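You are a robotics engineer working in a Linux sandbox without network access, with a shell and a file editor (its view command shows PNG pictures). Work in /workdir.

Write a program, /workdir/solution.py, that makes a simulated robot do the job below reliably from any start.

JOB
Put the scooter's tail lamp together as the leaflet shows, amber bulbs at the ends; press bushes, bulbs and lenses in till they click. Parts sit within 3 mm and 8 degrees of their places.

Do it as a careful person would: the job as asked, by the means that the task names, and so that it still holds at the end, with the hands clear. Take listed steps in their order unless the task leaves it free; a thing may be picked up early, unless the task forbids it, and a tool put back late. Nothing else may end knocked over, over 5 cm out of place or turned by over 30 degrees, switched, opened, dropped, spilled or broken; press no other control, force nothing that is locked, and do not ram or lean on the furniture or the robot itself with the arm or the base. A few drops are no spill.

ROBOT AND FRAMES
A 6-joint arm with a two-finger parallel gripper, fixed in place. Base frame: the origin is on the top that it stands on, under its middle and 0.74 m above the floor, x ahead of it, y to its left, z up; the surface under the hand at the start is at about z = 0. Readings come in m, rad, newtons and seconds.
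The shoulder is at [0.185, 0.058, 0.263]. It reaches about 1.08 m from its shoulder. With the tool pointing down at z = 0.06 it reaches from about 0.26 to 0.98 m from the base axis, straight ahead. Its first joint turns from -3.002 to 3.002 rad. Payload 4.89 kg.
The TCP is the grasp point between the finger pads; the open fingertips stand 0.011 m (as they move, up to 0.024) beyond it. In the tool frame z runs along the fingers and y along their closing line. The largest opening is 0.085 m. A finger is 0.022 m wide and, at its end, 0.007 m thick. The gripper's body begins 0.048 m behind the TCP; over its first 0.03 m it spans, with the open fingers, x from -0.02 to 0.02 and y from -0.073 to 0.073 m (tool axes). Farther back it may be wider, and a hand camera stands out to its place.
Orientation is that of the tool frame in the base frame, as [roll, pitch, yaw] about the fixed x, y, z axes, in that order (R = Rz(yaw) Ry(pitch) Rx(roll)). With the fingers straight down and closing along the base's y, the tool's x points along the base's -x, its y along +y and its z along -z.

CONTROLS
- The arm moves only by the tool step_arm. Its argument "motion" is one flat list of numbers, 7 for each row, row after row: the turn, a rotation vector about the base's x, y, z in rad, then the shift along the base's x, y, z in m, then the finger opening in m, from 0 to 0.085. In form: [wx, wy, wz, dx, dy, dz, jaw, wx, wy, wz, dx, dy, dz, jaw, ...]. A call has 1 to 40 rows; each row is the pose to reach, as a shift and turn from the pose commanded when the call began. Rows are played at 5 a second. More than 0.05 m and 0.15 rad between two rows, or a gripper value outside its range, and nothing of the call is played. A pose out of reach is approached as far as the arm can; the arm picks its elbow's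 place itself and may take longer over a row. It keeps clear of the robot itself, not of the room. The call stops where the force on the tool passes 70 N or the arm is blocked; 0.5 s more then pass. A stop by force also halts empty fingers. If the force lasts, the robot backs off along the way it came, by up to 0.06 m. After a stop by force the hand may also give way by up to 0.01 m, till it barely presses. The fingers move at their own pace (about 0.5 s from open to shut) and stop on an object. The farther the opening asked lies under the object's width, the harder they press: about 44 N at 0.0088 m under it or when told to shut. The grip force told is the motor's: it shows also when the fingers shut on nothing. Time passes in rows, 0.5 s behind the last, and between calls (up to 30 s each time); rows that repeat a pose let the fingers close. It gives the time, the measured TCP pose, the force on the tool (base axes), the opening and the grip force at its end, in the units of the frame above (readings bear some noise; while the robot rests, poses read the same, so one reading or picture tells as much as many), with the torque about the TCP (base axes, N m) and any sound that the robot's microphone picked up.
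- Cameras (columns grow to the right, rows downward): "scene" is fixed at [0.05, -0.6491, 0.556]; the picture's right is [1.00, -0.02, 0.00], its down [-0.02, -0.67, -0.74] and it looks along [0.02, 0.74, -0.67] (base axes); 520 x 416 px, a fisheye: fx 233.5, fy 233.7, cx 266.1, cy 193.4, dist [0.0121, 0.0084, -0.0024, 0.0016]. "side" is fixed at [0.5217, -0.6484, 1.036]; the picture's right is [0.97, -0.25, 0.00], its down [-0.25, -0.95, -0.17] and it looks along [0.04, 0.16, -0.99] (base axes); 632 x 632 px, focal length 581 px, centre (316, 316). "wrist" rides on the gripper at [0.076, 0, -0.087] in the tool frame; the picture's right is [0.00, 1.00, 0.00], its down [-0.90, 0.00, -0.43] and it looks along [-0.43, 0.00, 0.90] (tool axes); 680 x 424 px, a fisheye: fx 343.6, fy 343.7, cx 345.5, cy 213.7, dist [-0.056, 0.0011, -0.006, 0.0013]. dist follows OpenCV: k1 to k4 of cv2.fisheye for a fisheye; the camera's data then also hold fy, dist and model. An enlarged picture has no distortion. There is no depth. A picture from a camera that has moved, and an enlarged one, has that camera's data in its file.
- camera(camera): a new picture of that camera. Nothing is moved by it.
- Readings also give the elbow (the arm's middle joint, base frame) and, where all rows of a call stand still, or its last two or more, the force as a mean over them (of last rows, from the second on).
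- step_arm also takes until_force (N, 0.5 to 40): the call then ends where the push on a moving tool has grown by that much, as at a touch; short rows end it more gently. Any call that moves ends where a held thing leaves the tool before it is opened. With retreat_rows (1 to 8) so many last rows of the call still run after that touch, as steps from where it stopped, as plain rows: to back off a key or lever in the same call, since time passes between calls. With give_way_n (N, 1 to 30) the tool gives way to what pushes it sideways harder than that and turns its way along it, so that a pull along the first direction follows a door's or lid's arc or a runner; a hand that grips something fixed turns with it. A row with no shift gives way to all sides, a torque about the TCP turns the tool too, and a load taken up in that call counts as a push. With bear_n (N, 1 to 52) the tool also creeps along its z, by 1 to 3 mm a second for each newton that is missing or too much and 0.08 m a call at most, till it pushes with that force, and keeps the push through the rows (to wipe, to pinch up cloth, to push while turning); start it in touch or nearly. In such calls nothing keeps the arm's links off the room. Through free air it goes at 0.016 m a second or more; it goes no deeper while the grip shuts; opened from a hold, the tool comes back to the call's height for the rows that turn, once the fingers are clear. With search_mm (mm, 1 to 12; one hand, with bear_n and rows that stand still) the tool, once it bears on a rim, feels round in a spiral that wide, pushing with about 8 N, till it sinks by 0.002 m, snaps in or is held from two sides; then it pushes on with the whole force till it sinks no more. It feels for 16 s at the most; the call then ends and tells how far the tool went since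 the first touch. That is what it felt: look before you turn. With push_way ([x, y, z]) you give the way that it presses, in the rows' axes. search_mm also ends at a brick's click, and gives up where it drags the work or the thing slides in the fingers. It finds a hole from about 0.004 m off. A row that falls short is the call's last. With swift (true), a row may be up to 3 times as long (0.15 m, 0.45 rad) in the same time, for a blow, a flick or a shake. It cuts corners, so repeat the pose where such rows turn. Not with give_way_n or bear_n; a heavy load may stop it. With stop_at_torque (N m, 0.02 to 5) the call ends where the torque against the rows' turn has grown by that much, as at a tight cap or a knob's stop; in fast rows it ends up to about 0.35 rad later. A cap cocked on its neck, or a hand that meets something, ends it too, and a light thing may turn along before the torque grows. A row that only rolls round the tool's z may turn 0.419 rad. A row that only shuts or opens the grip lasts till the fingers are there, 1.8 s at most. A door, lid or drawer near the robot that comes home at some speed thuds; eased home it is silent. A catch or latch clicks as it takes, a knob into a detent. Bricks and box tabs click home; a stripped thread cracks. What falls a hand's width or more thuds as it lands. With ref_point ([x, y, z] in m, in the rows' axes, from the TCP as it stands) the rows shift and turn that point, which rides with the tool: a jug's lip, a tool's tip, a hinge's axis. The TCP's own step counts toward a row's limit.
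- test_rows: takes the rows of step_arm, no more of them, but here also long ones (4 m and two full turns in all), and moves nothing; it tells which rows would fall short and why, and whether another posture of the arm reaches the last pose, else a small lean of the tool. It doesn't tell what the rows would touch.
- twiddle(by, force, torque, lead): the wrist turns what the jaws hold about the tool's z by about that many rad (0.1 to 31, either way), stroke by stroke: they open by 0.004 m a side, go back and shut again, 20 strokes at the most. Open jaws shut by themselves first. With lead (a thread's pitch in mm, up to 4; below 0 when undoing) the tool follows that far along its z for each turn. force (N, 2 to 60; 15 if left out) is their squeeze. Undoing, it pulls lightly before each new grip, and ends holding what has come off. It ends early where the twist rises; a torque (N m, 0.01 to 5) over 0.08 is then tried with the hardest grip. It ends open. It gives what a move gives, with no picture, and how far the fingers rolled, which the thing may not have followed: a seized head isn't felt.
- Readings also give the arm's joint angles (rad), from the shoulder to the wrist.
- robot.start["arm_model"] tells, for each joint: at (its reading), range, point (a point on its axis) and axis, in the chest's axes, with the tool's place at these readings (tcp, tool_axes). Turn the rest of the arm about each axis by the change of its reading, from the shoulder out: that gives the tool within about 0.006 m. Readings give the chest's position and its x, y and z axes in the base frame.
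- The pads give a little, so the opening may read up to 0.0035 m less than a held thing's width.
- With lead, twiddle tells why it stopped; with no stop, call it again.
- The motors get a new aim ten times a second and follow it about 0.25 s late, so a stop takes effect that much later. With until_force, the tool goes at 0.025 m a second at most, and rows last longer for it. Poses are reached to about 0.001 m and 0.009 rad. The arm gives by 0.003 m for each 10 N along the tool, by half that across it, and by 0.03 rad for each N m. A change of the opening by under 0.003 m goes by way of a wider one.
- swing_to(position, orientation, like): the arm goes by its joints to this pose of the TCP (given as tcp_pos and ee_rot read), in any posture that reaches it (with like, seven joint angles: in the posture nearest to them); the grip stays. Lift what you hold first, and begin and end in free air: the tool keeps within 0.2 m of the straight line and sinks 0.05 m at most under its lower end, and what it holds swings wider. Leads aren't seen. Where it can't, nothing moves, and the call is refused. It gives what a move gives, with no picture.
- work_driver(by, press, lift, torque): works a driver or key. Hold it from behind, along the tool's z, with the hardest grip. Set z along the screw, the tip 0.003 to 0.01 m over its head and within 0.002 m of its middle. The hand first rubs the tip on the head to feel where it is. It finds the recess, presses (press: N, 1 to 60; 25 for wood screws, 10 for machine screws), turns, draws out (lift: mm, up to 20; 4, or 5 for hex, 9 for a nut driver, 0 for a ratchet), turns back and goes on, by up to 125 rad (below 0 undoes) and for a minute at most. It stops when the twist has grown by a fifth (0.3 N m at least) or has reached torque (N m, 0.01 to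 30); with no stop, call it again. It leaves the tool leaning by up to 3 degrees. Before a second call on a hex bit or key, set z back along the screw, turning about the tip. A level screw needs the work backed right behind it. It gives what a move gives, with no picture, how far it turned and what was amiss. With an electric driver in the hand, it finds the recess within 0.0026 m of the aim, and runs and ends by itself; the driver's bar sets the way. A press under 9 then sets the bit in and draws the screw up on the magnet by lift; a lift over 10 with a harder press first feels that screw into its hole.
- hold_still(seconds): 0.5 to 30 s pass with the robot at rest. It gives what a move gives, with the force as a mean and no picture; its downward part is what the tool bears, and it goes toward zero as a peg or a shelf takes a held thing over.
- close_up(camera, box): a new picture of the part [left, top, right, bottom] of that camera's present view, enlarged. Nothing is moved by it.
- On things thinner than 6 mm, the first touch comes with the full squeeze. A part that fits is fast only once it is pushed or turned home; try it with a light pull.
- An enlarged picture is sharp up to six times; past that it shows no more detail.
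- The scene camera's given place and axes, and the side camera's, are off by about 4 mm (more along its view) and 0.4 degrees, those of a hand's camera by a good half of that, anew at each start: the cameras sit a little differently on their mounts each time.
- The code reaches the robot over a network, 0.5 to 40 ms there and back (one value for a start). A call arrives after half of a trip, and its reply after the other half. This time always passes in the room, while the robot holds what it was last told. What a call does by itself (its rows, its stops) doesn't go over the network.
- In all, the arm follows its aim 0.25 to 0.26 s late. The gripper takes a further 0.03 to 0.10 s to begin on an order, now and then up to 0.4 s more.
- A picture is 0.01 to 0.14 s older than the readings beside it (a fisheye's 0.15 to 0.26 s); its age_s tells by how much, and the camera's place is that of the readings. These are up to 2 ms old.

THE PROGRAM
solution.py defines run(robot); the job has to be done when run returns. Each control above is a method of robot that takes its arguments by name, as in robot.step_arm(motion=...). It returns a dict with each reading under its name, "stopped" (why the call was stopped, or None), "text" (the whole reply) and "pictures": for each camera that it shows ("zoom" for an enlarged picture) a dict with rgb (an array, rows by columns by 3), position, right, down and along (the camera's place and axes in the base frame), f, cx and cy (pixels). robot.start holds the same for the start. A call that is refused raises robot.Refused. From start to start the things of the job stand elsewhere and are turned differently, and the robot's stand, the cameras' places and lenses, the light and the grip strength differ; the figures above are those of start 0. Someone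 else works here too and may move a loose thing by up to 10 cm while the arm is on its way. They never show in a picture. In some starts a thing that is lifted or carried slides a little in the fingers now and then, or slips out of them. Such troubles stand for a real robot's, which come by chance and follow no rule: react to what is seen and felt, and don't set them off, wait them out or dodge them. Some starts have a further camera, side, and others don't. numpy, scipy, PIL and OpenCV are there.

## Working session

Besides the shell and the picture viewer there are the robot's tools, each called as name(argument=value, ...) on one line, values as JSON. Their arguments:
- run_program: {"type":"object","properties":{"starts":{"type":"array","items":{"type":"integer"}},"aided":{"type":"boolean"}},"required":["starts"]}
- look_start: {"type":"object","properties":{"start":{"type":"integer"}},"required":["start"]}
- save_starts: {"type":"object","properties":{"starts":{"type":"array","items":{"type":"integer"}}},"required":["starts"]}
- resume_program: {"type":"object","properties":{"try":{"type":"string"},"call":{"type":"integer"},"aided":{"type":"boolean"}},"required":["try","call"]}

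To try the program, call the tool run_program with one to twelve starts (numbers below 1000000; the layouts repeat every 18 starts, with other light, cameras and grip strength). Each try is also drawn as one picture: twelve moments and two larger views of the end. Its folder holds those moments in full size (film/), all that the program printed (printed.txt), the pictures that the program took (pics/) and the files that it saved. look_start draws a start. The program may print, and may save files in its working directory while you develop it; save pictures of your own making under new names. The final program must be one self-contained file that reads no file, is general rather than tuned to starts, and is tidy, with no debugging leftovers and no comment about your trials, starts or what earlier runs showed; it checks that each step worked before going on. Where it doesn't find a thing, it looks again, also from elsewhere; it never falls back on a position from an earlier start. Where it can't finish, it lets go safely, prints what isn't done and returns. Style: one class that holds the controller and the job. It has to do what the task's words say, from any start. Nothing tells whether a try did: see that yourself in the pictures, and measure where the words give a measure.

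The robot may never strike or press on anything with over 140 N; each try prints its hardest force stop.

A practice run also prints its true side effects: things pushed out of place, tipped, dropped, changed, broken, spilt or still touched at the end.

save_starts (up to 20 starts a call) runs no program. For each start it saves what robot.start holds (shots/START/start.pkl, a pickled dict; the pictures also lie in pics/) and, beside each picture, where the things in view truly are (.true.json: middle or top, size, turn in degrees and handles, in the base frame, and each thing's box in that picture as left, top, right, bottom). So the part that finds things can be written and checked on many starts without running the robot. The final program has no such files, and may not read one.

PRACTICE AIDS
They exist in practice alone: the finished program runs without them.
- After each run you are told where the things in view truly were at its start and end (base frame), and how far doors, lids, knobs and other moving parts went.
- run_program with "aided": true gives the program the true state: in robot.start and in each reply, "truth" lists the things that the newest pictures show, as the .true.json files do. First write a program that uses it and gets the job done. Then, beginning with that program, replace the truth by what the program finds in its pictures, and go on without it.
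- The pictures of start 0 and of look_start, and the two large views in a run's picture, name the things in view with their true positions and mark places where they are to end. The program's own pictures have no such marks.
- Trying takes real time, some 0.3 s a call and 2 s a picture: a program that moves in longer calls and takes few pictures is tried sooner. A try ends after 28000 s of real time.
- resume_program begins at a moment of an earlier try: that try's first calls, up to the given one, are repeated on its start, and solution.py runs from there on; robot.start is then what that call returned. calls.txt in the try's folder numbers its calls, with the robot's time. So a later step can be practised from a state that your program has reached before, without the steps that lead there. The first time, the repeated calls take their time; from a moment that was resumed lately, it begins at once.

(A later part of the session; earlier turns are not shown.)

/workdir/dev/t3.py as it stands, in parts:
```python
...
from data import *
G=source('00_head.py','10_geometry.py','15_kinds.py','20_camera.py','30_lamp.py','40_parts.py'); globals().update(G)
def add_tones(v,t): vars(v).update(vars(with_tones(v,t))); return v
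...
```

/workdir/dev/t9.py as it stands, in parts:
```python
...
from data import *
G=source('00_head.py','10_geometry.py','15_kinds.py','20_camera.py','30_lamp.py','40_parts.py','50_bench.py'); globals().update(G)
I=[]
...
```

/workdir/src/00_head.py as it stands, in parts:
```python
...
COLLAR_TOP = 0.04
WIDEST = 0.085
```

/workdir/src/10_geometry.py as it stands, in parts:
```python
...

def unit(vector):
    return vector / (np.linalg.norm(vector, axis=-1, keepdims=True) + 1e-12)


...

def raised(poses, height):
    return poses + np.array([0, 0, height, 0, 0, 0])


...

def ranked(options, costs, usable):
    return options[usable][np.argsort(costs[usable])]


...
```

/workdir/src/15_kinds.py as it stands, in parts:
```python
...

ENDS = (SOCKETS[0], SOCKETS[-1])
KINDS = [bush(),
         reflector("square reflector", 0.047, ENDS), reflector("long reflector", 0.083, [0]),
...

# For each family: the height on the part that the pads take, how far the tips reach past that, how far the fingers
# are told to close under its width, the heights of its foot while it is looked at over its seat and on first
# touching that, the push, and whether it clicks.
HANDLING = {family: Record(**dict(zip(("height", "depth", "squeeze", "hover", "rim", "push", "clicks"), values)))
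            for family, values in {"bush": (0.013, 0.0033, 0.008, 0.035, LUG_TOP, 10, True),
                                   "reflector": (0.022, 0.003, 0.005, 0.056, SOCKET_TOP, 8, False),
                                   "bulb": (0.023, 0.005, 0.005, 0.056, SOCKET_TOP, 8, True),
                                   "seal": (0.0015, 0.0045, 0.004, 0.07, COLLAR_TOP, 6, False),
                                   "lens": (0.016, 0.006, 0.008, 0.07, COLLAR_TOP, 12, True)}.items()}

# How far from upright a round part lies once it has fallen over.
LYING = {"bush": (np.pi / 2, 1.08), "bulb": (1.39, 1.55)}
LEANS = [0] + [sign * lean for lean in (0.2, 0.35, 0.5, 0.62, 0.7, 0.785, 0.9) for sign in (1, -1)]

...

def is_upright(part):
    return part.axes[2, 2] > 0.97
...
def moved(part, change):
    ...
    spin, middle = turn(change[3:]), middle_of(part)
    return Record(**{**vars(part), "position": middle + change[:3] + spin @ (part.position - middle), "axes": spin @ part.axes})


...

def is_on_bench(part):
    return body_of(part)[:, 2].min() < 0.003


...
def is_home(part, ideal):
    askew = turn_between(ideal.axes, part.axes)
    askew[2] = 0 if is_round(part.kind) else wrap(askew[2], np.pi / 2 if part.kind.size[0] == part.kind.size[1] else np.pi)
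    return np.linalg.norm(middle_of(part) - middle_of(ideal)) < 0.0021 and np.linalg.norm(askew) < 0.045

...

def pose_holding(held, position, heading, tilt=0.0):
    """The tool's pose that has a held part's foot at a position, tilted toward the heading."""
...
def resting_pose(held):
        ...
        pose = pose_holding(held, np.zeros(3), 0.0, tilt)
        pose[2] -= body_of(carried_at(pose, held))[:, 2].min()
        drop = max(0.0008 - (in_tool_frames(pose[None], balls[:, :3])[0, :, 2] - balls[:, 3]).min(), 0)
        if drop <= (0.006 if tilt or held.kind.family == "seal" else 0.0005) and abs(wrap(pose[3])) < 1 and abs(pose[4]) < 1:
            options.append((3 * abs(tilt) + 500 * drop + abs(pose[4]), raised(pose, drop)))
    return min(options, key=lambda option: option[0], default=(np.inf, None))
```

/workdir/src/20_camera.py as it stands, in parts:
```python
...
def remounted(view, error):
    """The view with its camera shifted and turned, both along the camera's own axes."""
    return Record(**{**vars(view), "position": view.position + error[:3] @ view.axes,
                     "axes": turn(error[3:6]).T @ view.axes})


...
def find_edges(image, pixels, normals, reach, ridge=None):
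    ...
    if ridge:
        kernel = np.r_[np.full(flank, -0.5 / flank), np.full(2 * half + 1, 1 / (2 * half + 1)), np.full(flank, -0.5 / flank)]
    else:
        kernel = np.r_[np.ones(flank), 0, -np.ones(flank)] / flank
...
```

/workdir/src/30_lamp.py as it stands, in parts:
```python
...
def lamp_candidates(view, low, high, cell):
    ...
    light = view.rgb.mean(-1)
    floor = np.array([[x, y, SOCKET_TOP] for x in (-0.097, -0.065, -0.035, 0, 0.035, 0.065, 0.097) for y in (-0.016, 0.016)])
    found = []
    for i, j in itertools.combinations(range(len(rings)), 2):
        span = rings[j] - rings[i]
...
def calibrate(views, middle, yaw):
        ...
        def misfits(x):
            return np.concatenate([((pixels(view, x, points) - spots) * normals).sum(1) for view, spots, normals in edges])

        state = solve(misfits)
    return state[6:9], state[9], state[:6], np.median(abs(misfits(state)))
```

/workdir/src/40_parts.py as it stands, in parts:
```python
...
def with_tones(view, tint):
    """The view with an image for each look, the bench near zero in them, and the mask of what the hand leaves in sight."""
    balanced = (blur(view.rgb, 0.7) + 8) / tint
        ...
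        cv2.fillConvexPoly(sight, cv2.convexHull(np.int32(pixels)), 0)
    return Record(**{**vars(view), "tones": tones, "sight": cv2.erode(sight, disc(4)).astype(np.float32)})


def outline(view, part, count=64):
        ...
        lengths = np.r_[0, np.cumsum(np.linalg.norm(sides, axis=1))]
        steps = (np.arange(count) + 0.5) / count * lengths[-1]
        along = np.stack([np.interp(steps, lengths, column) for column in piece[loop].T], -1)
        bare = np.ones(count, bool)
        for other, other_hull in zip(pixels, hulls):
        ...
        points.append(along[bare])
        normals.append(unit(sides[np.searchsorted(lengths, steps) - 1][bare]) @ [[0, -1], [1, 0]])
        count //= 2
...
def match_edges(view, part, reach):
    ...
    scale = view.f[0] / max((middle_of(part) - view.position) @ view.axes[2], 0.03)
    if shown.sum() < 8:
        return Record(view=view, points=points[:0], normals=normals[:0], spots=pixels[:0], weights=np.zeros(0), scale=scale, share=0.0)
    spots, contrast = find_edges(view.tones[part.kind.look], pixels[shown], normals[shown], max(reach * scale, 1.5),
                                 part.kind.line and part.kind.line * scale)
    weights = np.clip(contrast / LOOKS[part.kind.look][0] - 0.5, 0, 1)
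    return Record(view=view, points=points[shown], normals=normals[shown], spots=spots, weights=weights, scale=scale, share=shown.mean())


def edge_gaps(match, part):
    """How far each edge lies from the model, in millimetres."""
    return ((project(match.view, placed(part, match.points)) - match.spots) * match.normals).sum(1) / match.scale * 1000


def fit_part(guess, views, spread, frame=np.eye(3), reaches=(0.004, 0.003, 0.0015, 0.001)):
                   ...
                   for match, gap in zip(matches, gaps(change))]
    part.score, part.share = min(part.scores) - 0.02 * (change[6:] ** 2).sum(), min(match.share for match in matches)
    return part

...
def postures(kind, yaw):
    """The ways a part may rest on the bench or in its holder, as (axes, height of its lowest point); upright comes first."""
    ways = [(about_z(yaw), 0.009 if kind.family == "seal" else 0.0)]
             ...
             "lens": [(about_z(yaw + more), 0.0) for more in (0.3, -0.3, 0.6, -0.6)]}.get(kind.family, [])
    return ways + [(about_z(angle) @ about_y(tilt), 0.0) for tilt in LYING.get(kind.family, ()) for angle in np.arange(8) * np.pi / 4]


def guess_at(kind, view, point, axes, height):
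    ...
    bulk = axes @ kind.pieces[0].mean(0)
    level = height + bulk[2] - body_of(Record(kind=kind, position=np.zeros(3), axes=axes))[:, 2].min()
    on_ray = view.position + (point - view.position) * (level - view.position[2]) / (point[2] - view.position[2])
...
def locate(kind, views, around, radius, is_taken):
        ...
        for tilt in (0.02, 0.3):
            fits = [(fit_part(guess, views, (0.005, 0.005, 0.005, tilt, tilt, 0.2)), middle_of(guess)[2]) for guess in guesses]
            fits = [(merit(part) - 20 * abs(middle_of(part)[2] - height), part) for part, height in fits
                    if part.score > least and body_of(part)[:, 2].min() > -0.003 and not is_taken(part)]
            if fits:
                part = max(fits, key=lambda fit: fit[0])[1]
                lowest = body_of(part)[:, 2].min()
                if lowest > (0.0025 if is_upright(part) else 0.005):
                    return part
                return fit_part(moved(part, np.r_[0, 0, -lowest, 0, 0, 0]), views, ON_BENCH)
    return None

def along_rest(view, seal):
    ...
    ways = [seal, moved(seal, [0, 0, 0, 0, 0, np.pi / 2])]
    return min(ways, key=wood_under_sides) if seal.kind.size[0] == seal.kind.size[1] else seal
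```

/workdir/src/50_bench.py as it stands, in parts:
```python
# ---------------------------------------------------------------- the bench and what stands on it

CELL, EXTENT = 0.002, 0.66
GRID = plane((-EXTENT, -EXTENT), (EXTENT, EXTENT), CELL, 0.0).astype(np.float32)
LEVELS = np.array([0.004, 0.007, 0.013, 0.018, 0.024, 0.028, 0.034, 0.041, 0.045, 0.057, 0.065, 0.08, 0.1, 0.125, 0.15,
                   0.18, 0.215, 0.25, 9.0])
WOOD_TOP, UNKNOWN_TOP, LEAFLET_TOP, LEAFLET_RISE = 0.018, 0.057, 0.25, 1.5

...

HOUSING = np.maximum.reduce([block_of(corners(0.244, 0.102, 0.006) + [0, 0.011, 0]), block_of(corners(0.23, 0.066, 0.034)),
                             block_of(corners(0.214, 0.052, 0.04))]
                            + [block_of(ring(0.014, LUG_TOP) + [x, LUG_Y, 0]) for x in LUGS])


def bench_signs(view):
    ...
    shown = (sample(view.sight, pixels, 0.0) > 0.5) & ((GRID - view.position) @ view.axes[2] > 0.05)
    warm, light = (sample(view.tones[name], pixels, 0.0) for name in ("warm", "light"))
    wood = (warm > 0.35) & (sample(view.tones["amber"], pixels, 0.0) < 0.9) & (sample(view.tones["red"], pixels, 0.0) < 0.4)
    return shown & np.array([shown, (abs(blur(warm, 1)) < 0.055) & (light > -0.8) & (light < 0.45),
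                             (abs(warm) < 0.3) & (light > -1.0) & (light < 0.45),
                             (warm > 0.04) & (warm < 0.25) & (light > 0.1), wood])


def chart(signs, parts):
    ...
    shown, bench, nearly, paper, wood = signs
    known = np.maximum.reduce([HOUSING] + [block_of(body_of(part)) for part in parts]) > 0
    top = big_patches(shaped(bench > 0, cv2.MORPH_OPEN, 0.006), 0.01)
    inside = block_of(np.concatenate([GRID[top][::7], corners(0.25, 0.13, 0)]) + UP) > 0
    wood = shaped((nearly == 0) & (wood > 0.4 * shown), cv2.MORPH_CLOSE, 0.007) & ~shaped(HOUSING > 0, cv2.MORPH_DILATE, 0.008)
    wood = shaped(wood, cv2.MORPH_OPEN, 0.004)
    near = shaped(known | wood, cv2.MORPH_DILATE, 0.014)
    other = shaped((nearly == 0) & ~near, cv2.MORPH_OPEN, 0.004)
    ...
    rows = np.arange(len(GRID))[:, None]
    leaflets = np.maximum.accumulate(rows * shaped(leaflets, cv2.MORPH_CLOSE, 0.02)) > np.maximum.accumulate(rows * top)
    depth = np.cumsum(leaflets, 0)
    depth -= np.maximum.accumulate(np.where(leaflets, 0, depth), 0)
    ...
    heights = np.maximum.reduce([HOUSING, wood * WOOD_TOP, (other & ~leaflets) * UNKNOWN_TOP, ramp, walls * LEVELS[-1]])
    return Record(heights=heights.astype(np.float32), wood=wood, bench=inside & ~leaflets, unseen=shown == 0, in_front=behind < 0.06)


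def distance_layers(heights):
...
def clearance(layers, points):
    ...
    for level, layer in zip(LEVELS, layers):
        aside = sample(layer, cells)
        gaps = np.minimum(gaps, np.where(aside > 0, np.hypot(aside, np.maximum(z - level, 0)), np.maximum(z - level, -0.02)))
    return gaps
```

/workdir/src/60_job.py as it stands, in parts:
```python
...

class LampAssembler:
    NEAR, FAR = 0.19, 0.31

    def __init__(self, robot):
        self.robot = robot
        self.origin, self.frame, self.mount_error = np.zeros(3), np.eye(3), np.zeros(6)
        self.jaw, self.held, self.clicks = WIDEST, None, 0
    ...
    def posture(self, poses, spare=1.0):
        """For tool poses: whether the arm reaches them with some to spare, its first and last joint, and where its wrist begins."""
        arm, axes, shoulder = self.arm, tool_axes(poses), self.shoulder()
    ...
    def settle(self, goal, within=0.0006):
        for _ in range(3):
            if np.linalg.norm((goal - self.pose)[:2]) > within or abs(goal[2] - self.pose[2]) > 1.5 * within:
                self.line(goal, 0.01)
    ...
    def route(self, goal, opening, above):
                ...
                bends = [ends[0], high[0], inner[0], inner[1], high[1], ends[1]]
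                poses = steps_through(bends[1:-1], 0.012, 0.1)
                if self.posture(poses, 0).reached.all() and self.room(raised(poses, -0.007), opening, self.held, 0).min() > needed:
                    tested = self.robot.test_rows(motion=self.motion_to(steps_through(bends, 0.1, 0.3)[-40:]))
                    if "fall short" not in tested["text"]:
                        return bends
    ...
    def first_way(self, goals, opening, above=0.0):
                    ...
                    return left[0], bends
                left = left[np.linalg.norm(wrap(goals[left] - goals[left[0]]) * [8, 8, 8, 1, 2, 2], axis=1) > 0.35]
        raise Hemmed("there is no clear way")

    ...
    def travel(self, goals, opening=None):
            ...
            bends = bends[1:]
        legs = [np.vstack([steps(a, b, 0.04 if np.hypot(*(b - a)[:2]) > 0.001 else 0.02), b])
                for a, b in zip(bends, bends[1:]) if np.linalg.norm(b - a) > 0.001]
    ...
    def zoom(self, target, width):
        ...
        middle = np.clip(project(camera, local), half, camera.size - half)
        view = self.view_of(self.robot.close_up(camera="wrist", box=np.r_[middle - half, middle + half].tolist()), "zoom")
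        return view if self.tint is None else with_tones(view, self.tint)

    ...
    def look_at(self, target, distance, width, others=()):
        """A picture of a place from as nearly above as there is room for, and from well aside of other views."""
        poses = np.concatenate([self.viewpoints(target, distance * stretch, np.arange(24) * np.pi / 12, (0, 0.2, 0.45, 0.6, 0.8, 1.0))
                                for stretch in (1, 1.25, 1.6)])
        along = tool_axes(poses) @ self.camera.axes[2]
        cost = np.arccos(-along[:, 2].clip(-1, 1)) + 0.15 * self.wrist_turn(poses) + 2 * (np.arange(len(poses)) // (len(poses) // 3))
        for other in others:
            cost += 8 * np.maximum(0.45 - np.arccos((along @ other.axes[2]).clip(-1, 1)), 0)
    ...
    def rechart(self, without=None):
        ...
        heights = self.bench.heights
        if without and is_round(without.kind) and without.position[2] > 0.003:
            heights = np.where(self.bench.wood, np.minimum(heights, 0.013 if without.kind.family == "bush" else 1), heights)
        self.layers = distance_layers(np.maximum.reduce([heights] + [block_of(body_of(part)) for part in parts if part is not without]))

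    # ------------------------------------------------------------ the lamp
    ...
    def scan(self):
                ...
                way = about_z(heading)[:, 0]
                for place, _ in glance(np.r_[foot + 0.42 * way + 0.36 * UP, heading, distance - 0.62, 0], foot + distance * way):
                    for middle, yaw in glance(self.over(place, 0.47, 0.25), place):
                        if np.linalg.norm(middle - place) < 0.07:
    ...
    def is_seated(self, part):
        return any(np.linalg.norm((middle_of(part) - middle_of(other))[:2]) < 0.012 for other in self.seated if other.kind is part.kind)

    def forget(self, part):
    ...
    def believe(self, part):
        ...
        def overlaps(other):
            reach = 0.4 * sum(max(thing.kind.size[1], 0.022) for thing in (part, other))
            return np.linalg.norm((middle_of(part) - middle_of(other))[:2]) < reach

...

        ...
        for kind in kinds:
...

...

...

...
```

```bash
cd /workdir; rm -rf tmp/src_old; cp -r src tmp/src_old; python3 - <<'E'
import re
S={f:open('src/'+f).read() for f in ('00_head.py','10_geometry.py','15_kinds.py','20_camera.py','30_lamp.py','40_parts.py','50_bench.py','60_job.py')}
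cur=None
def rep(a,b):
    assert S[cur].count(a)==1,(cur,S[cur].count(a),a)
    S[cur]=S[cur].replace(a,b)

cur='00_head.py'
rep('''WIDEST = 0.085
''','''
# The fingers' largest opening.
WIDEST = 0.085
''')

cur='10_geometry.py'
rep('''def unit(vector):
    return vector / (np.linalg.norm(vector, axis=-1, keepdims=True) + 1e-12)
''','''def norm(vectors):
    return np.linalg.norm(vectors, axis=-1)


def unit(vectors):
    return vectors / (norm(vectors)[..., None] + 1e-12)


def apart(first, second):
    """The distance between points or poses as seen from above."""
    return norm(first[..., :2] - second[..., :2])


def changed(record, **fields):
    return Record(**{**vars(record), **fields})
''')
rep('''def raised(poses, height):
    return poses + np.array([0, 0, height, 0, 0, 0])
''','''def shifted(poses, shift):
    return poses + np.r_[shift, 0, 0, 0]


def raised(poses, height):
    return shifted(poses, UP * height)


def poses_over(places, height, headings, lean=0.0):
    """Poses at one height and lean over several places."""
    return np.column_stack(np.broadcast_arrays(places[:, 0], places[:, 1], height, headings, lean, 0.0))
''')
rep('''def ranked(options, costs, usable):
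''','''def ranked(options, costs, usable):
    """The usable options, cheapest first."""
''')

cur='15_kinds.py'
rep('''    return Record(**{**vars(part), "position": middle + change[:3] + spin @ (part.position - middle), "axes": spin @ part.axes})
''','''    return changed(part, position=middle + change[:3] + spin @ (part.position - middle), axes=spin @ part.axes)
''')
rep('''def is_upright(part):''','''def is_square(kind):
    return kind.size[0] == kind.size[1]


def is_upright(part):''')
rep('''    askew = turn_between(ideal.axes, part.axes)
    askew[2] = 0 if is_round(part.kind) else wrap(askew[2], np.pi / 2 if part.kind.size[0] == part.kind.size[1] else np.pi)
''','''    askew = turn_between(ideal.axes, part.axes)
    askew[2] = 0 if is_round(part.kind) else wrap(askew[2], np.pi / 2 if is_square(part.kind) else np.pi)
''')
rep('''def is_on_bench(part):
    return body_of(part)[:, 2].min() < 0.003
''','''def bottom_of(part):
    return body_of(part)[:, 2].min()


def top_of(part):
    return body_of(part)[:, 2].max()


def is_on_bench(part):
    return bottom_of(part) < 0.003
''')
rep('''        pose[2] -= body_of(carried_at(pose, held))[:, 2].min()
''','''        pose[2] -= bottom_of(carried_at(pose, held))
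''')
rep('''        if drop <= (0.006 if tilt or held.kind.family == "seal" else 0.0005) and abs(wrap(pose[3])) < 1 and abs(pose[4]) < 1:
''','''        harmless = 0.006 if tilt or held.kind.family == "seal" else 0.0005
        if drop <= harmless and abs(wrap(pose[3])) < 1 and abs(pose[4]) < 1:
''')
rep('''# For each family: the height on the part that the pads take, how far the tips reach past that, how far the fingers
# are told to close under its width, the heights of its foot while it is looked at over its seat and on first
# touching that, the push, and whether it clicks.
HANDLING = {family: Record(**dict(zip(("height", "depth", "squeeze", "hover", "rim", "push", "clicks"), values)))
            for family, values in {"bush": (0.013, 0.0033, 0.008, 0.035, LUG_TOP, 10, True),
                                   "reflector": (0.022, 0.003, 0.005, 0.056, SOCKET_TOP, 8, False),
                                   "bulb": (0.023, 0.005, 0.005, 0.056, SOCKET_TOP, 8, True),
                                   "seal": (0.0015, 0.0045, 0.004, 0.07, COLLAR_TOP, 6, False),
                                   "lens": (0.016, 0.006, 0.008, 0.07, COLLAR_TOP, 12, True)}.items()}
''','''# For each family: the height on the part that the pads take, how far the tips reach past that, how far the fingers
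# are told to close under its width, the heights of its foot while it is looked at over its seat and on first
# touching that, the push, and whether it clicks.
HANDLING = {
    "bush": Record(height=0.013, depth=0.0033, squeeze=0.008, hover=0.035, rim=LUG_TOP, push=10, clicks=True),
    "reflector": Record(height=0.022, depth=0.003, squeeze=0.005, hover=0.056, rim=SOCKET_TOP, push=8, clicks=False),
    "bulb": Record(height=0.023, depth=0.005, squeeze=0.005, hover=0.056, rim=SOCKET_TOP, push=8, clicks=True),
    "seal": Record(height=0.0015, depth=0.0045, squeeze=0.004, hover=0.07, rim=COLLAR_TOP, push=6, clicks=False),
    "lens": Record(height=0.016, depth=0.006, squeeze=0.008, hover=0.07, rim=COLLAR_TOP, push=12, clicks=True),
}
''')
rep('''LEANS = [0] +''','''# The leans of the hand that are tried where it cannot grip from straight above.
LEANS = [0] +''')
rep('''ENDS = (SOCKETS[0], SOCKETS[-1])
KINDS =''','''# The kinds, in the order in which they go in.
ENDS = (SOCKETS[0], SOCKETS[-1])
KINDS =''')

cur='20_camera.py'
rep('''    return Record(**{**vars(view), "position": view.position + error[:3] @ view.axes,
                     "axes": turn(error[3:6]).T @ view.axes})
''','''    return changed(view, position=view.position + error[:3] @ view.axes, axes=turn(error[3:6]).T @ view.axes)
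''')
rep('''        kernel = np.r_[np.full(flank, -0.5 / flank), np.full(2 * half + 1, 1 / (2 * half + 1)), np.full(flank, -0.5 / flank)]
''','''        side = np.full(flank, -0.5 / flank)
        kernel = np.r_[side, np.full(2 * half + 1, 1 / (2 * half + 1)), side]
''')

cur='30_lamp.py'
rep('''    floor = np.array([[x, y, SOCKET_TOP] for x in (-0.097, -0.065, -0.035, 0, 0.035, 0.065, 0.097) for y in (-0.016, 0.016)])
''','''    floor = np.array([[x, y, SOCKET_TOP] for x in (-0.097, -0.065, -0.035, 0, 0.035, 0.065, 0.097)
                      for y in (-0.016, 0.016)])
''')
rep('''            return np.concatenate([((pixels(view, x, points) - spots) * normals).sum(1) for view, spots, normals in edges])
''','''            return np.concatenate([((pixels(view, x, points) - spots) * normals).sum(1)
                                   for view, spots, normals in edges])
''')

cur='40_parts.py'
rep('''    """The view with an image for each look, the bench near zero in them, and the mask of what the hand leaves in sight."""''',
'''    """The view with an image for each look (the bench is near zero in them) and a mask of what the hand leaves open."""''')
rep('''    return Record(**{**vars(view), "tones": tones, "sight": cv2.erode(sight, disc(4)).astype(np.float32)})
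''','''    return changed(view, tones=tones, sight=cv2.erode(sight, disc(4)).astype(np.float32))
''')
rep('''        steps = (np.arange(count) + 0.5) / count * lengths[-1]
        along = np.stack([np.interp(steps, lengths, column) for column in piece[loop].T], -1)
''','''        stops = (np.arange(count) + 0.5) / count * lengths[-1]
        along = np.stack([np.interp(stops, lengths, column) for column in piece[loop].T], -1)
''')
rep('''np.searchsorted(lengths, steps)''','''np.searchsorted(lengths, stops)''')
rep('''    if shown.sum() < 8:
        return Record(view=view, points=points[:0], normals=normals[:0], spots=pixels[:0], weights=np.zeros(0), scale=scale, share=0.0)
    spots, contrast = find_edges(view.tones[part.kind.look], pixels[shown], normals[shown], max(reach * scale, 1.5),
                                 part.kind.line and part.kind.line * scale)
    weights = np.clip(contrast / LOOKS[part.kind.look][0] - 0.5, 0, 1)
    return Record(view=view, points=points[shown], normals=normals[shown], spots=spots, weights=weights, scale=scale, share=shown.mean())
''','''    shown &= shown.sum() >= 8
    spots, contrast = pixels[shown], np.zeros(0)
    if shown.any():
        ridge = part.kind.line and part.kind.line * scale
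        spots, contrast = find_edges(view.tones[part.kind.look], spots, normals[shown], max(reach * scale, 1.5), ridge)
    return Record(view=view, points=points[shown], normals=normals[shown], spots=spots, scale=scale,
                  weights=np.clip(contrast / LOOKS[part.kind.look][0] - 0.5, 0, 1), share=shown.mean())
''')
rep('''    return ((project(match.view, placed(part, match.points)) - match.spots) * match.normals).sum(1) / match.scale * 1000
''','''    misses = project(match.view, placed(part, match.points)) - match.spots
    return (misses * match.normals).sum(1) / match.scale * 1000
''')
rep('''    part.score, part.share = min(part.scores) - 0.02 * (change[6:] ** 2).sum(), min(match.share for match in matches)
''','''    part.score = min(part.scores) - 0.02 * (change[6:] ** 2).sum()
    part.share = min(match.share for match in matches)
''')
rep('''    """The ways a part may rest on the bench or in its holder, as (axes, height of its lowest point); upright comes first."""''',
'''    """The ways a part may rest on the bench or in its holder, as (axes, height of its bottom), upright first."""''')
rep('''    return ways + [(about_z(angle) @ about_y(tilt), 0.0) for tilt in LYING.get(kind.family, ()) for angle in np.arange(8) * np.pi / 4]
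''','''    return ways + [(about_z(angle) @ about_y(tilt), 0.0)
                   for tilt in LYING.get(kind.family, ()) for angle in np.arange(8) * np.pi / 4]
''')
rep('''body_of(Record(kind=kind, position=np.zeros(3), axes=axes))[:, 2].min()''','''bottom_of(Record(kind=kind, position=np.zeros(3), axes=axes))''')
rep('''            fits = [(fit_part(guess, views, (0.005, 0.005, 0.005, tilt, tilt, 0.2)), middle_of(guess)[2]) for guess in guesses]
            fits = [(merit(part) - 20 * abs(middle_of(part)[2] - height), part) for part, height in fits
                    if part.score > least and body_of(part)[:, 2].min() > -0.003 and not is_taken(part)]
''','''            fits = [(fit_part(guess, views, (0.005, 0.005, 0.005, tilt, tilt, 0.2)), guess) for guess in guesses]
            fits = [(merit(part) - 20 * abs(middle_of(part)[2] - middle_of(guess)[2]), part) for part, guess in fits
                    if part.score > least and bottom_of(part) > -0.003 and not is_taken(part)]
''')
rep('''                lowest = body_of(part)[:, 2].min()
                if lowest > (0.0025 if is_upright(part) else 0.005):
                    return part
                return fit_part(moved(part, np.r_[0, 0, -lowest, 0, 0, 0]), views, ON_BENCH)
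''','''                if bottom_of(part) > (0.0025 if is_upright(part) else 0.005):
                    return part
                return fit_part(moved(part, np.r_[0, 0, -bottom_of(part), 0, 0, 0]), views, ON_BENCH)
''')
rep('''if seal.kind.size[0] == seal.kind.size[1] else seal''','''if is_square(seal.kind) else seal''')

cur='50_bench.py'
rep('''HOUSING = np.maximum.reduce([block_of(corners(0.244, 0.102, 0.006) + [0, 0.011, 0]), block_of(corners(0.23, 0.066, 0.034)),
                             block_of(corners(0.214, 0.052, 0.04))]
                            + [block_of(ring(0.014, LUG_TOP) + [x, LUG_Y, 0]) for x in LUGS])
''','''def with_parts(heights, parts):
    return np.maximum.reduce([heights] + [block_of(body_of(part)) for part in parts])


HOUSING = np.maximum.reduce([block_of(corners(0.244, 0.102, 0.006) + [0, 0.011, 0]),
                             block_of(corners(0.23, 0.066, SOCKET_TOP)), block_of(corners(0.214, 0.052, COLLAR_TOP))]
                            + [block_of(ring(0.014, LUG_TOP) + [x, LUG_Y, 0]) for x in LUGS])
''')
rep('''    warm, light = (sample(view.tones[name], pixels, 0.0) for name in ("warm", "light"))
    wood = (warm > 0.35) & (sample(view.tones["amber"], pixels, 0.0) < 0.9) & (sample(view.tones["red"], pixels, 0.0) < 0.4)
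    return shown & np.array([shown, (abs(blur(warm, 1)) < 0.055) & (light > -0.8) & (light < 0.45),
                             (abs(warm) < 0.3) & (light > -1.0) & (light < 0.45),
                             (warm > 0.04) & (warm < 0.25) & (light > 0.1), wood])
''','''    warm, light, amber, red = (sample(view.tones[name], pixels, 0.0) for name in ("warm", "light", "amber", "red"))
    bench = (abs(blur(warm, 1)) < 0.055) & (light > -0.8) & (light < 0.45)
    nearly = (abs(warm) < 0.3) & (light > -1.0) & (light < 0.45)
    paper = (warm > 0.04) & (warm < 0.25) & (light > 0.1)
    wood = (warm > 0.35) & (amber < 0.9) & (red < 0.4)
    return shown & np.array([shown, bench, nearly, paper, wood])
''')
rep('''    known = np.maximum.reduce([HOUSING] + [block_of(body_of(part)) for part in parts]) > 0
''','''    known = with_parts(HOUSING, parts) > 0
''')
rep('''    wood = shaped((nearly == 0) & (wood > 0.4 * shown), cv2.MORPH_CLOSE, 0.007) & ~shaped(HOUSING > 0, cv2.MORPH_DILATE, 0.008)
    wood = shaped(wood, cv2.MORPH_OPEN, 0.004)
''','''    wood = shaped((nearly == 0) & (wood > 0.4 * shown), cv2.MORPH_CLOSE, 0.007)
    wood = shaped(wood & ~shaped(HOUSING > 0, cv2.MORPH_DILATE, 0.008), cv2.MORPH_OPEN, 0.004)
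''')
rep('''    leaflets = np.maximum.accumulate(rows * shaped(leaflets, cv2.MORPH_CLOSE, 0.02)) > np.maximum.accumulate(rows * top)
''','''    leaflets = shaped(leaflets, cv2.MORPH_CLOSE, 0.02)
    leaflets = np.maximum.accumulate(rows * leaflets) > np.maximum.accumulate(rows * top)
''')
rep('''    return Record(heights=heights.astype(np.float32), wood=wood, bench=inside & ~leaflets, unseen=shown == 0, in_front=behind < 0.06)
''','''    return Record(heights=heights.astype(np.float32), wood=wood, bench=inside & ~leaflets, unseen=shown == 0,
                  in_front=behind < 0.06)
''')
rep('''        aside = sample(layer, cells)
        gaps = np.minimum(gaps, np.where(aside > 0, np.hypot(aside, np.maximum(z - level, 0)), np.maximum(z - level, -0.02)))
''','''        aside, above = sample(layer, cells), z - level
        gaps = np.minimum(gaps, np.where(aside > 0, np.hypot(aside, np.maximum(above, 0)), np.maximum(above, -0.02)))
''')
rep('''# ---------------------------------------------------------------- the bench and what stands on it

''','''# ---------------------------------------------------------------- the bench and what stands on it
# The bench is charted as heights on a level grid around the lamp.

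''')

cur='60_job.py'
rep('''class LampAssembler:
    NEAR, FAR = 0.19, 0.31
''','''class LampAssembler:
    """Drives the arm, keeps track of the bench and the parts, and does the job."""

    # The camera's distance for measuring a part and for searching.
    NEAR, FAR = 0.19, 0.31
''')
rep('''        """For tool poses: whether the arm reaches them with some to spare, its first and last joint, and where its wrist begins."""''',
'''        """For tool poses: whether the arm reaches them with some to spare, its first and last joint, and its wrist."""''')
rep('''                poses = steps_through(bends[1:-1], 0.012, 0.1)
                if self.posture(poses, 0).reached.all() and self.room(raised(poses, -0.007), opening, self.held, 0).min() > needed:
''','''                poses = steps_through(bends[1:-1], 0.012, 0.1)
                if (self.posture(poses, 0).reached.all()
                        and self.room(raised(poses, -0.007), opening, self.held, 0).min() > needed):
''')
rep('''                left = left[np.linalg.norm(wrap(goals[left] - goals[left[0]]) * [8, 8, 8, 1, 2, 2], axis=1) > 0.35]
''','''                left = left[norm(wrap(goals[left] - goals[left[0]]) * [8, 8, 8, 1, 2, 2]) > 0.35]
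''')
rep('''steps(a, b, 0.04 if np.hypot(*(b - a)[:2]) > 0.001 else 0.02)''','''steps(a, b, 0.04 if apart(a, b) > 0.001 else 0.02)''')
rep('''            if np.linalg.norm((goal - self.pose)[:2]) > within or''','''            if apart(goal, self.pose) > within or''')
rep('''        view = self.view_of(self.robot.close_up(camera="wrist", box=np.r_[middle - half, middle + half].tolist()), "zoom")
''','''        box = np.r_[middle - half, middle + half].tolist()
        view = self.view_of(self.robot.close_up(camera="wrist", box=box), "zoom")
''')
rep('''        poses = np.concatenate([self.viewpoints(target, distance * stretch, np.arange(24) * np.pi / 12, (0, 0.2, 0.45, 0.6, 0.8, 1.0))
                                for stretch in (1, 1.25, 1.6)])
        along = tool_axes(poses) @ self.camera.axes[2]
        cost = np.arccos(-along[:, 2].clip(-1, 1)) + 0.15 * self.wrist_turn(poses) + 2 * (np.arange(len(poses)) // (len(poses) // 3))
''','''        headings, pitches, stretches = np.arange(24) * np.pi / 12, (0, 0.2, 0.45, 0.6, 0.8, 1.0), (1, 1.25, 1.6)
        poses = np.concatenate([self.viewpoints(target, distance * more, headings, pitches) for more in stretches])
        along = tool_axes(poses) @ self.camera.axes[2]
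        cost = np.arccos(-along[:, 2].clip(-1, 1)) + 0.15 * self.wrist_turn(poses)
        cost += 2 * np.repeat(np.arange(len(stretches)), len(headings) * len(pitches))
''')
rep('''        if without and is_round(without.kind) and without.position[2] > 0.003:
            heights = np.where(self.bench.wood, np.minimum(heights, 0.013 if without.kind.family == "bush" else 1), heights)
        self.layers = distance_layers(np.maximum.reduce([heights] + [block_of(body_of(part)) for part in parts if part is not without]))
''','''        if without and without.kind.family == "bush" and without.position[2] > 0.003:
            heights = np.where(self.bench.wood, np.minimum(heights, REST_TOP), heights)
        self.layers = distance_layers(with_parts(heights, [part for part in parts if part is not without]))
''')
rep('''                for place, _ in glance(np.r_[foot + 0.42 * way + 0.36 * UP, heading, distance - 0.62, 0], foot + distance * way):
''','''                lookout = np.r_[foot + 0.42 * way + 0.36 * UP, heading, distance - 0.62, 0]
                for place, _ in glance(lookout, foot + distance * way):
''')
rep('''        return any(np.linalg.norm((middle_of(part) - middle_of(other))[:2]) < 0.012 for other in self.seated if other.kind is part.kind)
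''','''        return any(other.kind is part.kind and apart(middle_of(part), middle_of(other)) < 0.012
                   for other in self.seated)
''')
rep('''            return np.linalg.norm((middle_of(part) - middle_of(other))[:2]) < reach
''','''            return apart(middle_of(part), middle_of(other)) < reach
''')
rep('''    def notice(self, view, around, radius, kinds):
        for kind in kinds:
''','''    def notice(self, view, around, radius):
        """Takes note of the wanted parts that a view shows on the bench."""
        for kind in self.wanted():
''')
rep('''self.notice(view, target, 0.17, self.wanted())''','''self.notice(view, target, 0.17)''')
rep('''                if on_bench and not is_over_lamp(middle) and part.score > (0.78 if kind.line else 0.5) and not self.is_seated(part):
''','''                likely = part.score > (0.78 if kind.line else 0.5)
                if on_bench and likely and not is_over_lamp(middle) and not self.is_seated(part):
''')
rep('''        open_cells = np.linalg.norm((GRID - around)[..., :2], axis=-1) < radius
        open_cells &= abs(np.linalg.norm((GRID - self.shoulder())[..., :2], axis=-1) - 0.66) < 0.46
''','''        open_cells = (apart(GRID, around) < radius) & (abs(apart(GRID, self.shoulder()) - 0.66) < 0.46)
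''')
rep('''np.linalg.norm((GRID - self.pose[:3])[..., :2], axis=-1)''','''apart(GRID, self.pose)''')
rep('''            four_ways = kind.size[0] == width and not''','''            four_ways = is_square(kind) and not''')
rep('''        cost = 0.1 * self.wrist_turn(poses) + abs(lean) + 20 * abs(roll) + 150 * abs(offset) + 200 * (handling.depth - depth)
        cost += 8 * lying * abs(wrap(heading - bearing, np.pi))
''','''        cost = 0.1 * self.wrist_turn(poses) + abs(lean) + 20 * abs(roll) + 150 * abs(offset)
        cost += 200 * (handling.depth - depth) + 8 * lying * abs(wrap(heading - bearing, np.pi))
''')
rep('''            found += [Record(pose=poses[i], opening=width + spare, gap=gaps[i], cost=cost[i] + extra + 350 * max(0.006 - gaps[i], 0))
                      for i in np.nonzero(gaps > 0.0005)[0]]
''','''            costs = cost + extra + 350 * np.maximum(0.006 - gaps, 0)
            found += [Record(pose=poses[i], opening=width + spare, cost=costs[i]) for i in np.nonzero(gaps > 0.0005)[0]]
''')
rep(''' round(grasp.gap, 4),''','')
rep('''        """A grasp from which the part can be put in, or failing that, one for setting it down where it is easier to take."""''',
'''        """A grasp from which the part can be put in, or else one for setting it down where it is easier to take."""''')
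rep('''        if self.held and self.reply["opening"] < self.held.kind.size[1] - min(HANDLING[self.held.kind.family].squeeze - 0.0012, 0.004):
''','''        kind = self.held and self.held.kind
        if kind and self.reply["opening"] < kind.size[1] - min(HANDLING[kind.family].squeeze - 0.0012, 0.004):
''')
rep('''        above = body_of(part)[:, 2].max() + 0.016 - lowest_finger
''','''        above = top_of(part) + 0.016 - lowest_finger
''')
rep('''        held = squared_up(seen_from(self.pose, part))
        print("  grip", (1e3 * (self.pose - grasp.pose)[:3]).round(1), self.reply["opening"], self.reply["grip_force"], "held", (middle_of(held) * 1e3).round(1))  #D
        pinched = placed(held, UP * HANDLING[kind.family].height)
        z = held.axes[:, 2] if kind.family == "bulb" else unit(held.axes[:, 2] * [1, 0, 1])
        y = unit([0, 1, 0] - z[1] * z)
        self.held = Record(kind=kind, position=pinched * [1, 0, 1] - z * HANDLING[kind.family].height, axes=np.stack([np.cross(y, z), y, z], -1))
''','''        self.held = pinched(seen_from(self.pose, part))
        print("  grip", (1e3 * (self.pose - grasp.pose)[:3]).round(1), self.reply["opening"], self.reply["grip_force"], "held", (middle_of(self.held) * 1e3).round(1))  #D
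''')
rep('''        slides = [moved(expected, np.r_[tool @ [x, 0, z], 0, 0, 0]) for x in (0, -0.006, 0.006) for z in (0, 0.006, 0.012)]
''','''        slides = [moved(expected, np.r_[tool @ [x, 0, z], 0, 0, 0])
                  for x in (0, -0.006, 0.006) for z in (0, 0.006, 0.012)]
''')
a=S[cur].index('    def set_down(self):'); b=S[cur].index('        print("  set down at"')
S[cur]=S[cur][:a]+'''    def free_spots(self, kind):
        """Places on the bench, the handiest first, where a part can stand and be taken from straight above."""
        spots = GRID[::10, ::10].reshape(-1, 3).astype(float)
        spots = spots[self.layers[0][::10, ::10].ravel() > kind.size[0] / 2 + 0.04]
        gaps = np.minimum(*(self.room(poses_over(spots, 0.04, heading), WIDEST) for heading in (0, np.pi / 2)))
        usable = (gaps > 0.012) & (abs(apart(spots, self.shoulder()) - 0.62) < 0.22)
        return ranked(spots, norm(spots - self.pose[:3]) + 0.5 * norm(spots), usable)[:150]

    def set_down(self):
        """Puts the held part on a free spot of the bench, upright if the hand allows."""
        self.look_in_hand()
        _, pose = resting_pose(self.held)
        if pose is None:
            pose = raised(self.pose * [0, 0, 1, 0, 1, 1], -bottom_of(carried_at(self.pose, self.held)))
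        poses = np.reshape([np.r_[spot + about_z(angle) @ pose[:3], pose[3] + angle, pose[4:]]
                            for spot in self.free_spots(self.held.kind) for angle in np.arange(12) * np.pi / 6], (-1, 6))
        usable = self.room(raised(poses, 0.015), self.jaw + 0.015) > 0.012
        if not is_upright(carried_at(pose, self.held)):
            for lean in (0.8, -0.8):
                usable &= self.room(poses_over(poses, 0.05, poses[:, 3], lean), self.jaw + 0.015) > 0.012
        cost = apart(poses, self.pose) + 0.5 * norm(poses[:, :2]) + 0.03 * self.wrist_turn(poses)
        goal = raised(self.travel(raised(ranked(poses, cost, usable), 0.015)), -0.015)
'''+S[cur][b:]
rep('''        body, middle = body_of(part), middle_of(part)
        layer = self.layers[0 if is_on_bench(part) else np.searchsorted(LEVELS, body[:, 2].min()) + 1]
        edge = along_edges(body)
''','''        edge, middle = along_edges(body_of(part)), middle_of(part)
        layer = self.layers[0 if is_on_bench(part) else np.searchsorted(LEVELS, bottom_of(part)) + 1]
''')
rep('''        beyond_reach = np.linalg.norm((middle + shifts - self.shoulder())[:, :2], axis=1) - 0.85
''','''        beyond_reach = apart(middle + shifts, self.shoulder()) - 0.85
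''')
rep('''        return ranked(shifts, 0.1 * np.linalg.norm(shifts, axis=1) - worth, (gaps > np.minimum(gaps[0] - 0.001, 0.004)).all((0, 2)))
''','''        unhindered = (gaps > np.minimum(gaps[0] - 0.001, 0.004)).all((0, 2))
        return ranked(shifts, 0.1 * norm(shifts) - worth, unhindered)

    def tips_on(self, point):
        """Poses, the most upright first, that have the lowest corner of the closed fingertips at a point."""
        leans, rolls = (0, 0.25, 0.4, 0.5, 0.6, 0.7, 0.8), (0, 0.25, -0.25, 0.5, -0.5, 0.7, -0.7)
        poses = np.pad(list(itertools.product(np.arange(48) * np.pi / 24, leans, rolls)), ((0, 0), (3, 0)))
        axes = tool_axes(poses)
        tips = np.column_stack([-np.sign(axes[:, 2, :2].round(3)) * [0.011, 0.0075], np.full(len(poses), fingertip(0))])
        poses[:, :3] = point - (axes @ tips[..., None])[..., 0]
        cost = poses[:, 4] + 1.5 * abs(poses[:, 5]) + 0.05 * self.wrist_turn(poses)
        return ranked(poses, cost, self.room(raised(poses, 0.006), 0) > 0.003)[:300]
''')
a=S[cur].index('        top, rakes = np.r_'); b=S[cur].index('            if usable.any():')
S[cur]=S[cur][:a]+'''        if is_over_lamp(middle_of(part)):
            return False
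        on_top, rakes = self.tips_on(np.r_[middle_of(part)[:2], top_of(part)]), is_round(part.kind)
        for shift in self.shifts_to_the_open(part):
            poses = shifted(on_top, -0.008 * unit(shift)) if rakes else on_top
            low = raised(poses, -0.004 if rakes else 0.006)
            passed = [raised(poses, 0.03), low, shifted(low, shift / 2), shifted(low, shift)]
            usable = np.minimum.reduce([self.room(stage, 0) for stage in passed]) > 0.003
'''+S[cur][b:]
rep('''self.line(self.pose + np.r_[shift, 0, 0, 0], 0.003, **bearing)''','''self.line(shifted(self.pose, shift), 0.003, **bearing)''')
rep('''        goal = self.pose + np.r_[way, 0, 0, 0]
''','''        goal = shifted(self.pose, way)
''')
rep('''        """Lowers the held part into its seat, feeling round for it where it bears on the rim. Tells whether it went in."""''',
'''        """Lowers the held part into its seat, feeling round where it bears on the rim. Tells whether it went in."""''')
rep('''        """Brings the held part into its seat, the fingers closing where there is room for them, and lets it go there."""''',
'''        """Brings the held part into its seat, with the fingers where there is room for them, and lets it go there."""''')
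rep('''        self.travel(raised(ranked(poses, 0.1 * self.wrist_turn(poses) - 300 * np.minimum(gaps, 0.002), gaps > -1), hover))
''','''        cost = 0.1 * self.wrist_turn(poses) - 300 * np.minimum(gaps, 0.002)
        self.travel(raised(ranked(poses, cost, gaps > -1), hover))
''')
rep('''        guesses = [ideal] + [moved(ideal, np.r_[UP * 0.003 - way * 0.002, np.cross(way, UP) * 0.09]) for way in ring(1, 0, 8)]
        guesses += [moved(ideal, np.r_[shift, 0, 0, 0]) for shift in ring(0.004, 0.006, 8)]
        fits = []
''','''        hanging = [moved(ideal, np.r_[UP * 0.003 - way * 0.002, np.cross(way, UP) * 0.09]) for way in ring(1, 0, 8)]
        on_rim = [moved(ideal, np.r_[shift, 0, 0, 0]) for shift in ring(0.004, 0.006, 8)]
        guesses, fits = [ideal] + hanging + on_rim, []
''')
rep('''body_of(part)[:, 2].max() + fingertip(opening)]
        poses = np.array([[*top, heading, 0, 0] for heading in np.arange(0, 2 * np.pi, np.pi if opening else np.pi / 2)])
''','''top_of(part) + fingertip(opening)]
        poses = np.array([[*top, quarter * np.pi / 2, 0, 0] for quarter in range(0, 4, 2 if opening else 1)])
''')
rep('''np.linalg.norm((middle_of(part) - middle_of(ideal))[:2]) > 0.0025:
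                break
            self.press(part) if clicks else self.nudge(part, ideal)
''','''apart(middle_of(part), middle_of(ideal)) > 0.0025:
                break
            if clicks:
                self.press(part)
            else:
                self.nudge(part, ideal)
''')
rep('''        for part in self.seated[::-1]:
            if self.clicks < self.clicks_due() and part.kind.family == ideal.kind.family and HANDLING[part.kind.family].clicks:
''','''        family = ideal.kind.family
        for part in self.seated[::-1]:
            if self.clicks < self.clicks_due() and part.kind.family == family and HANDLING[family].clicks:
''')
rep('''np.linalg.norm((self.last_seen - seat)[:2]) < 0.01 and''','''apart(self.last_seen, ideal.position) < 0.01 and''')

cur='15_kinds.py'
rep('''def pose_holding(''','''def pinched(part):
    """Where a part that is given in the tool frame ends up once the pads have centred it and squared its sides."""
    height, z = HANDLING[part.kind.family].height, part.axes[:, 2]
    contact = placed(part, UP * height) * [1, 0, 1]
    z = z if part.kind.family == "bulb" else unit(z * [1, 0, 1])
    y = unit([0, 1, 0] - z[1] * z)
    return Record(kind=part.kind, position=contact - z * height, axes=np.stack([np.cross(y, z), y, z], -1))


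def pose_holding(''')
cur='50_bench.py'
rep('''WOOD_TOP, UNKNOWN_TOP, LEAFLET_TOP, LEAFLET_RISE = 0.018, 0.057, 0.25, 1.5''','''REST_TOP, WOOD_TOP, UNKNOWN_TOP, LEAFLET_TOP, LEAFLET_RISE = 0.013, 0.018, 0.057, 0.25, 1.5''')

# np.linalg.norm -> norm
for f in S:
    s=S[f]; out=''; i=0
    for m in re.finditer(r'np\.linalg\.norm\(',s):
        if m.start()<i or s[m.end():].startswith('vectors, axis'): continue
        d=1; j=m.end()
        while d: d+={'(':1,')':-1}.get(s[j],0); j+=1
        inner=re.sub(r', axis=-?1$','',s[m.end():j-1])
        out+=s[i:m.start()]+'norm('+inner+')'; i=j
    S[f]=out+s[i:]
    open('src/'+f,'w').write(S[f])
E
grep -n "norm(" src/*.py | grep -v '#D$' | cut -c1-170; for f in src/*.py; do awk -v f=$f '!/#D$/ && length > 120 {print "LONG "f":"FNR": "$0}' $f; done
```

```text
src/10_geometry.py:11:def norm(vectors):
src/10_geometry.py:12:    return np.linalg.norm(vectors, axis=-1)
src/10_geometry.py:16:    return vectors / (norm(vectors)[..., None] + 1e-12)
src/10_geometry.py:21:    return norm(first[..., :2] - second[..., :2])
src/10_geometry.py:78:    count = int(np.ceil(max(norm(way[:3]) / length, norm(way[3:]) / angle, 1)))
src/15_kinds.py:118:    return norm(middle_of(part) - middle_of(ideal)) < 0.0021 and norm(askew) < 0.045
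src/30_lamp.py:31:        if abs(norm(span) - 2 * SOCKETS[-1]) > 14 * cell:
src/30_lamp.py:34:        misses = np.array([norm(rings - middle - x * unit(span)) for x in SOCKETS])
src/30_lamp.py:70:            misses = norm(rings - about_z(yaw) @ centre - middle)
src/40_parts.py:47:        lengths = np.r_[0, np.cumsum(norm(sides))]
src/60_job.py:31:        links = [norm(np.cross(points[j] - points[i], axes[i])) for i, j in ((1, 3), (3, 4))]
src/60_job.py:59:        span = norm(wrist)
src/60_job.py:92:            spin = min(short, short - 2 * np.pi * unit(short), key=lambda way: norm(way - spin))
src/60_job.py:99:            if first and norm((poses[first - 1] - self.pose)[:3]) > 0.008:
src/60_job.py:143:                inner[:, :2] += unit(way) * np.minimum(norm(way), inward)[:, None]
src/60_job.py:163:                left = left[norm(wrap(goals[left] - goals[left[0]]) * [8, 8, 8, 1, 2, 2]) > 0.35]
src/60_job.py:181:                for a, b in zip(bends, bends[1:]) if norm(b - a) > 0.001]
src/60_job.py:184:        if stopped or norm((self.pose - bends[-1])[:3]) > 0.012:
src/60_job.py:204:        half = min(camera.f[0] * np.arctan(width / 2 / norm(local - camera.position)), camera.size.min() / 2)
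src/60_job.py:264:            return [(middle, yaw) for _, middle, yaw in found if norm(middle - foot) < 0.9][:1]
src/60_job.py:275:                        if norm(middle - place) < 0.07:
src/60_job.py:359:            open_cells &= norm(GRID - target) > 0.06
src/60_job.py:397:            return min(part.score, 0.8) + 0.3 * part.axes[2, 2] - norm(middle_of(part) - self.pose[:3])
src/60_job.py:400:            return part.kind is kind and sum(norm(middle_of(part) - place) < 0.015 for place in empty) < 2
src/60_job.py:445:            cost += 3 * (norm(wrap(poses - failed) * [8, 8, 8, 1, 1, 1]) < 0.3)
src/60_job.py:489:        if now.score < 0.5 or norm(middle_of(now) - middle_of(part)) > 0.003:
src/60_job.py:524:        free = max(fits, key=lambda fit: fit.score - 10 * norm(fit.position - expected.position))
src/60_job.py:544:        return ranked(spots, norm(spots - self.pose[:3]) + 0.5 * norm(spots), usable)[:150]
src/60_job.py:558:        cost = apart(poses, self.pose) + 0.5 * norm(poses[:, :2]) + 0.03 * self.wrist_turn(poses)
src/60_job.py:580:        return ranked(shifts, 0.1 * norm(shifts) - worth, unhindered)
src/60_job.py:677:            part = max(fits, key=lambda fit: fit.score - 5 * norm(fit.position - ideal.position))
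LONG src/60_job.py:553:                             for spot in self.free_spots(self.held.kind) for angle in np.arange(12) * np.pi / 6], (-1, 6))
LONG src/60_job.py:747:                 elif self.last_seen is not None and apart(self.last_seen, ideal.position) < 0.01 and self.confirm(ideal):
```

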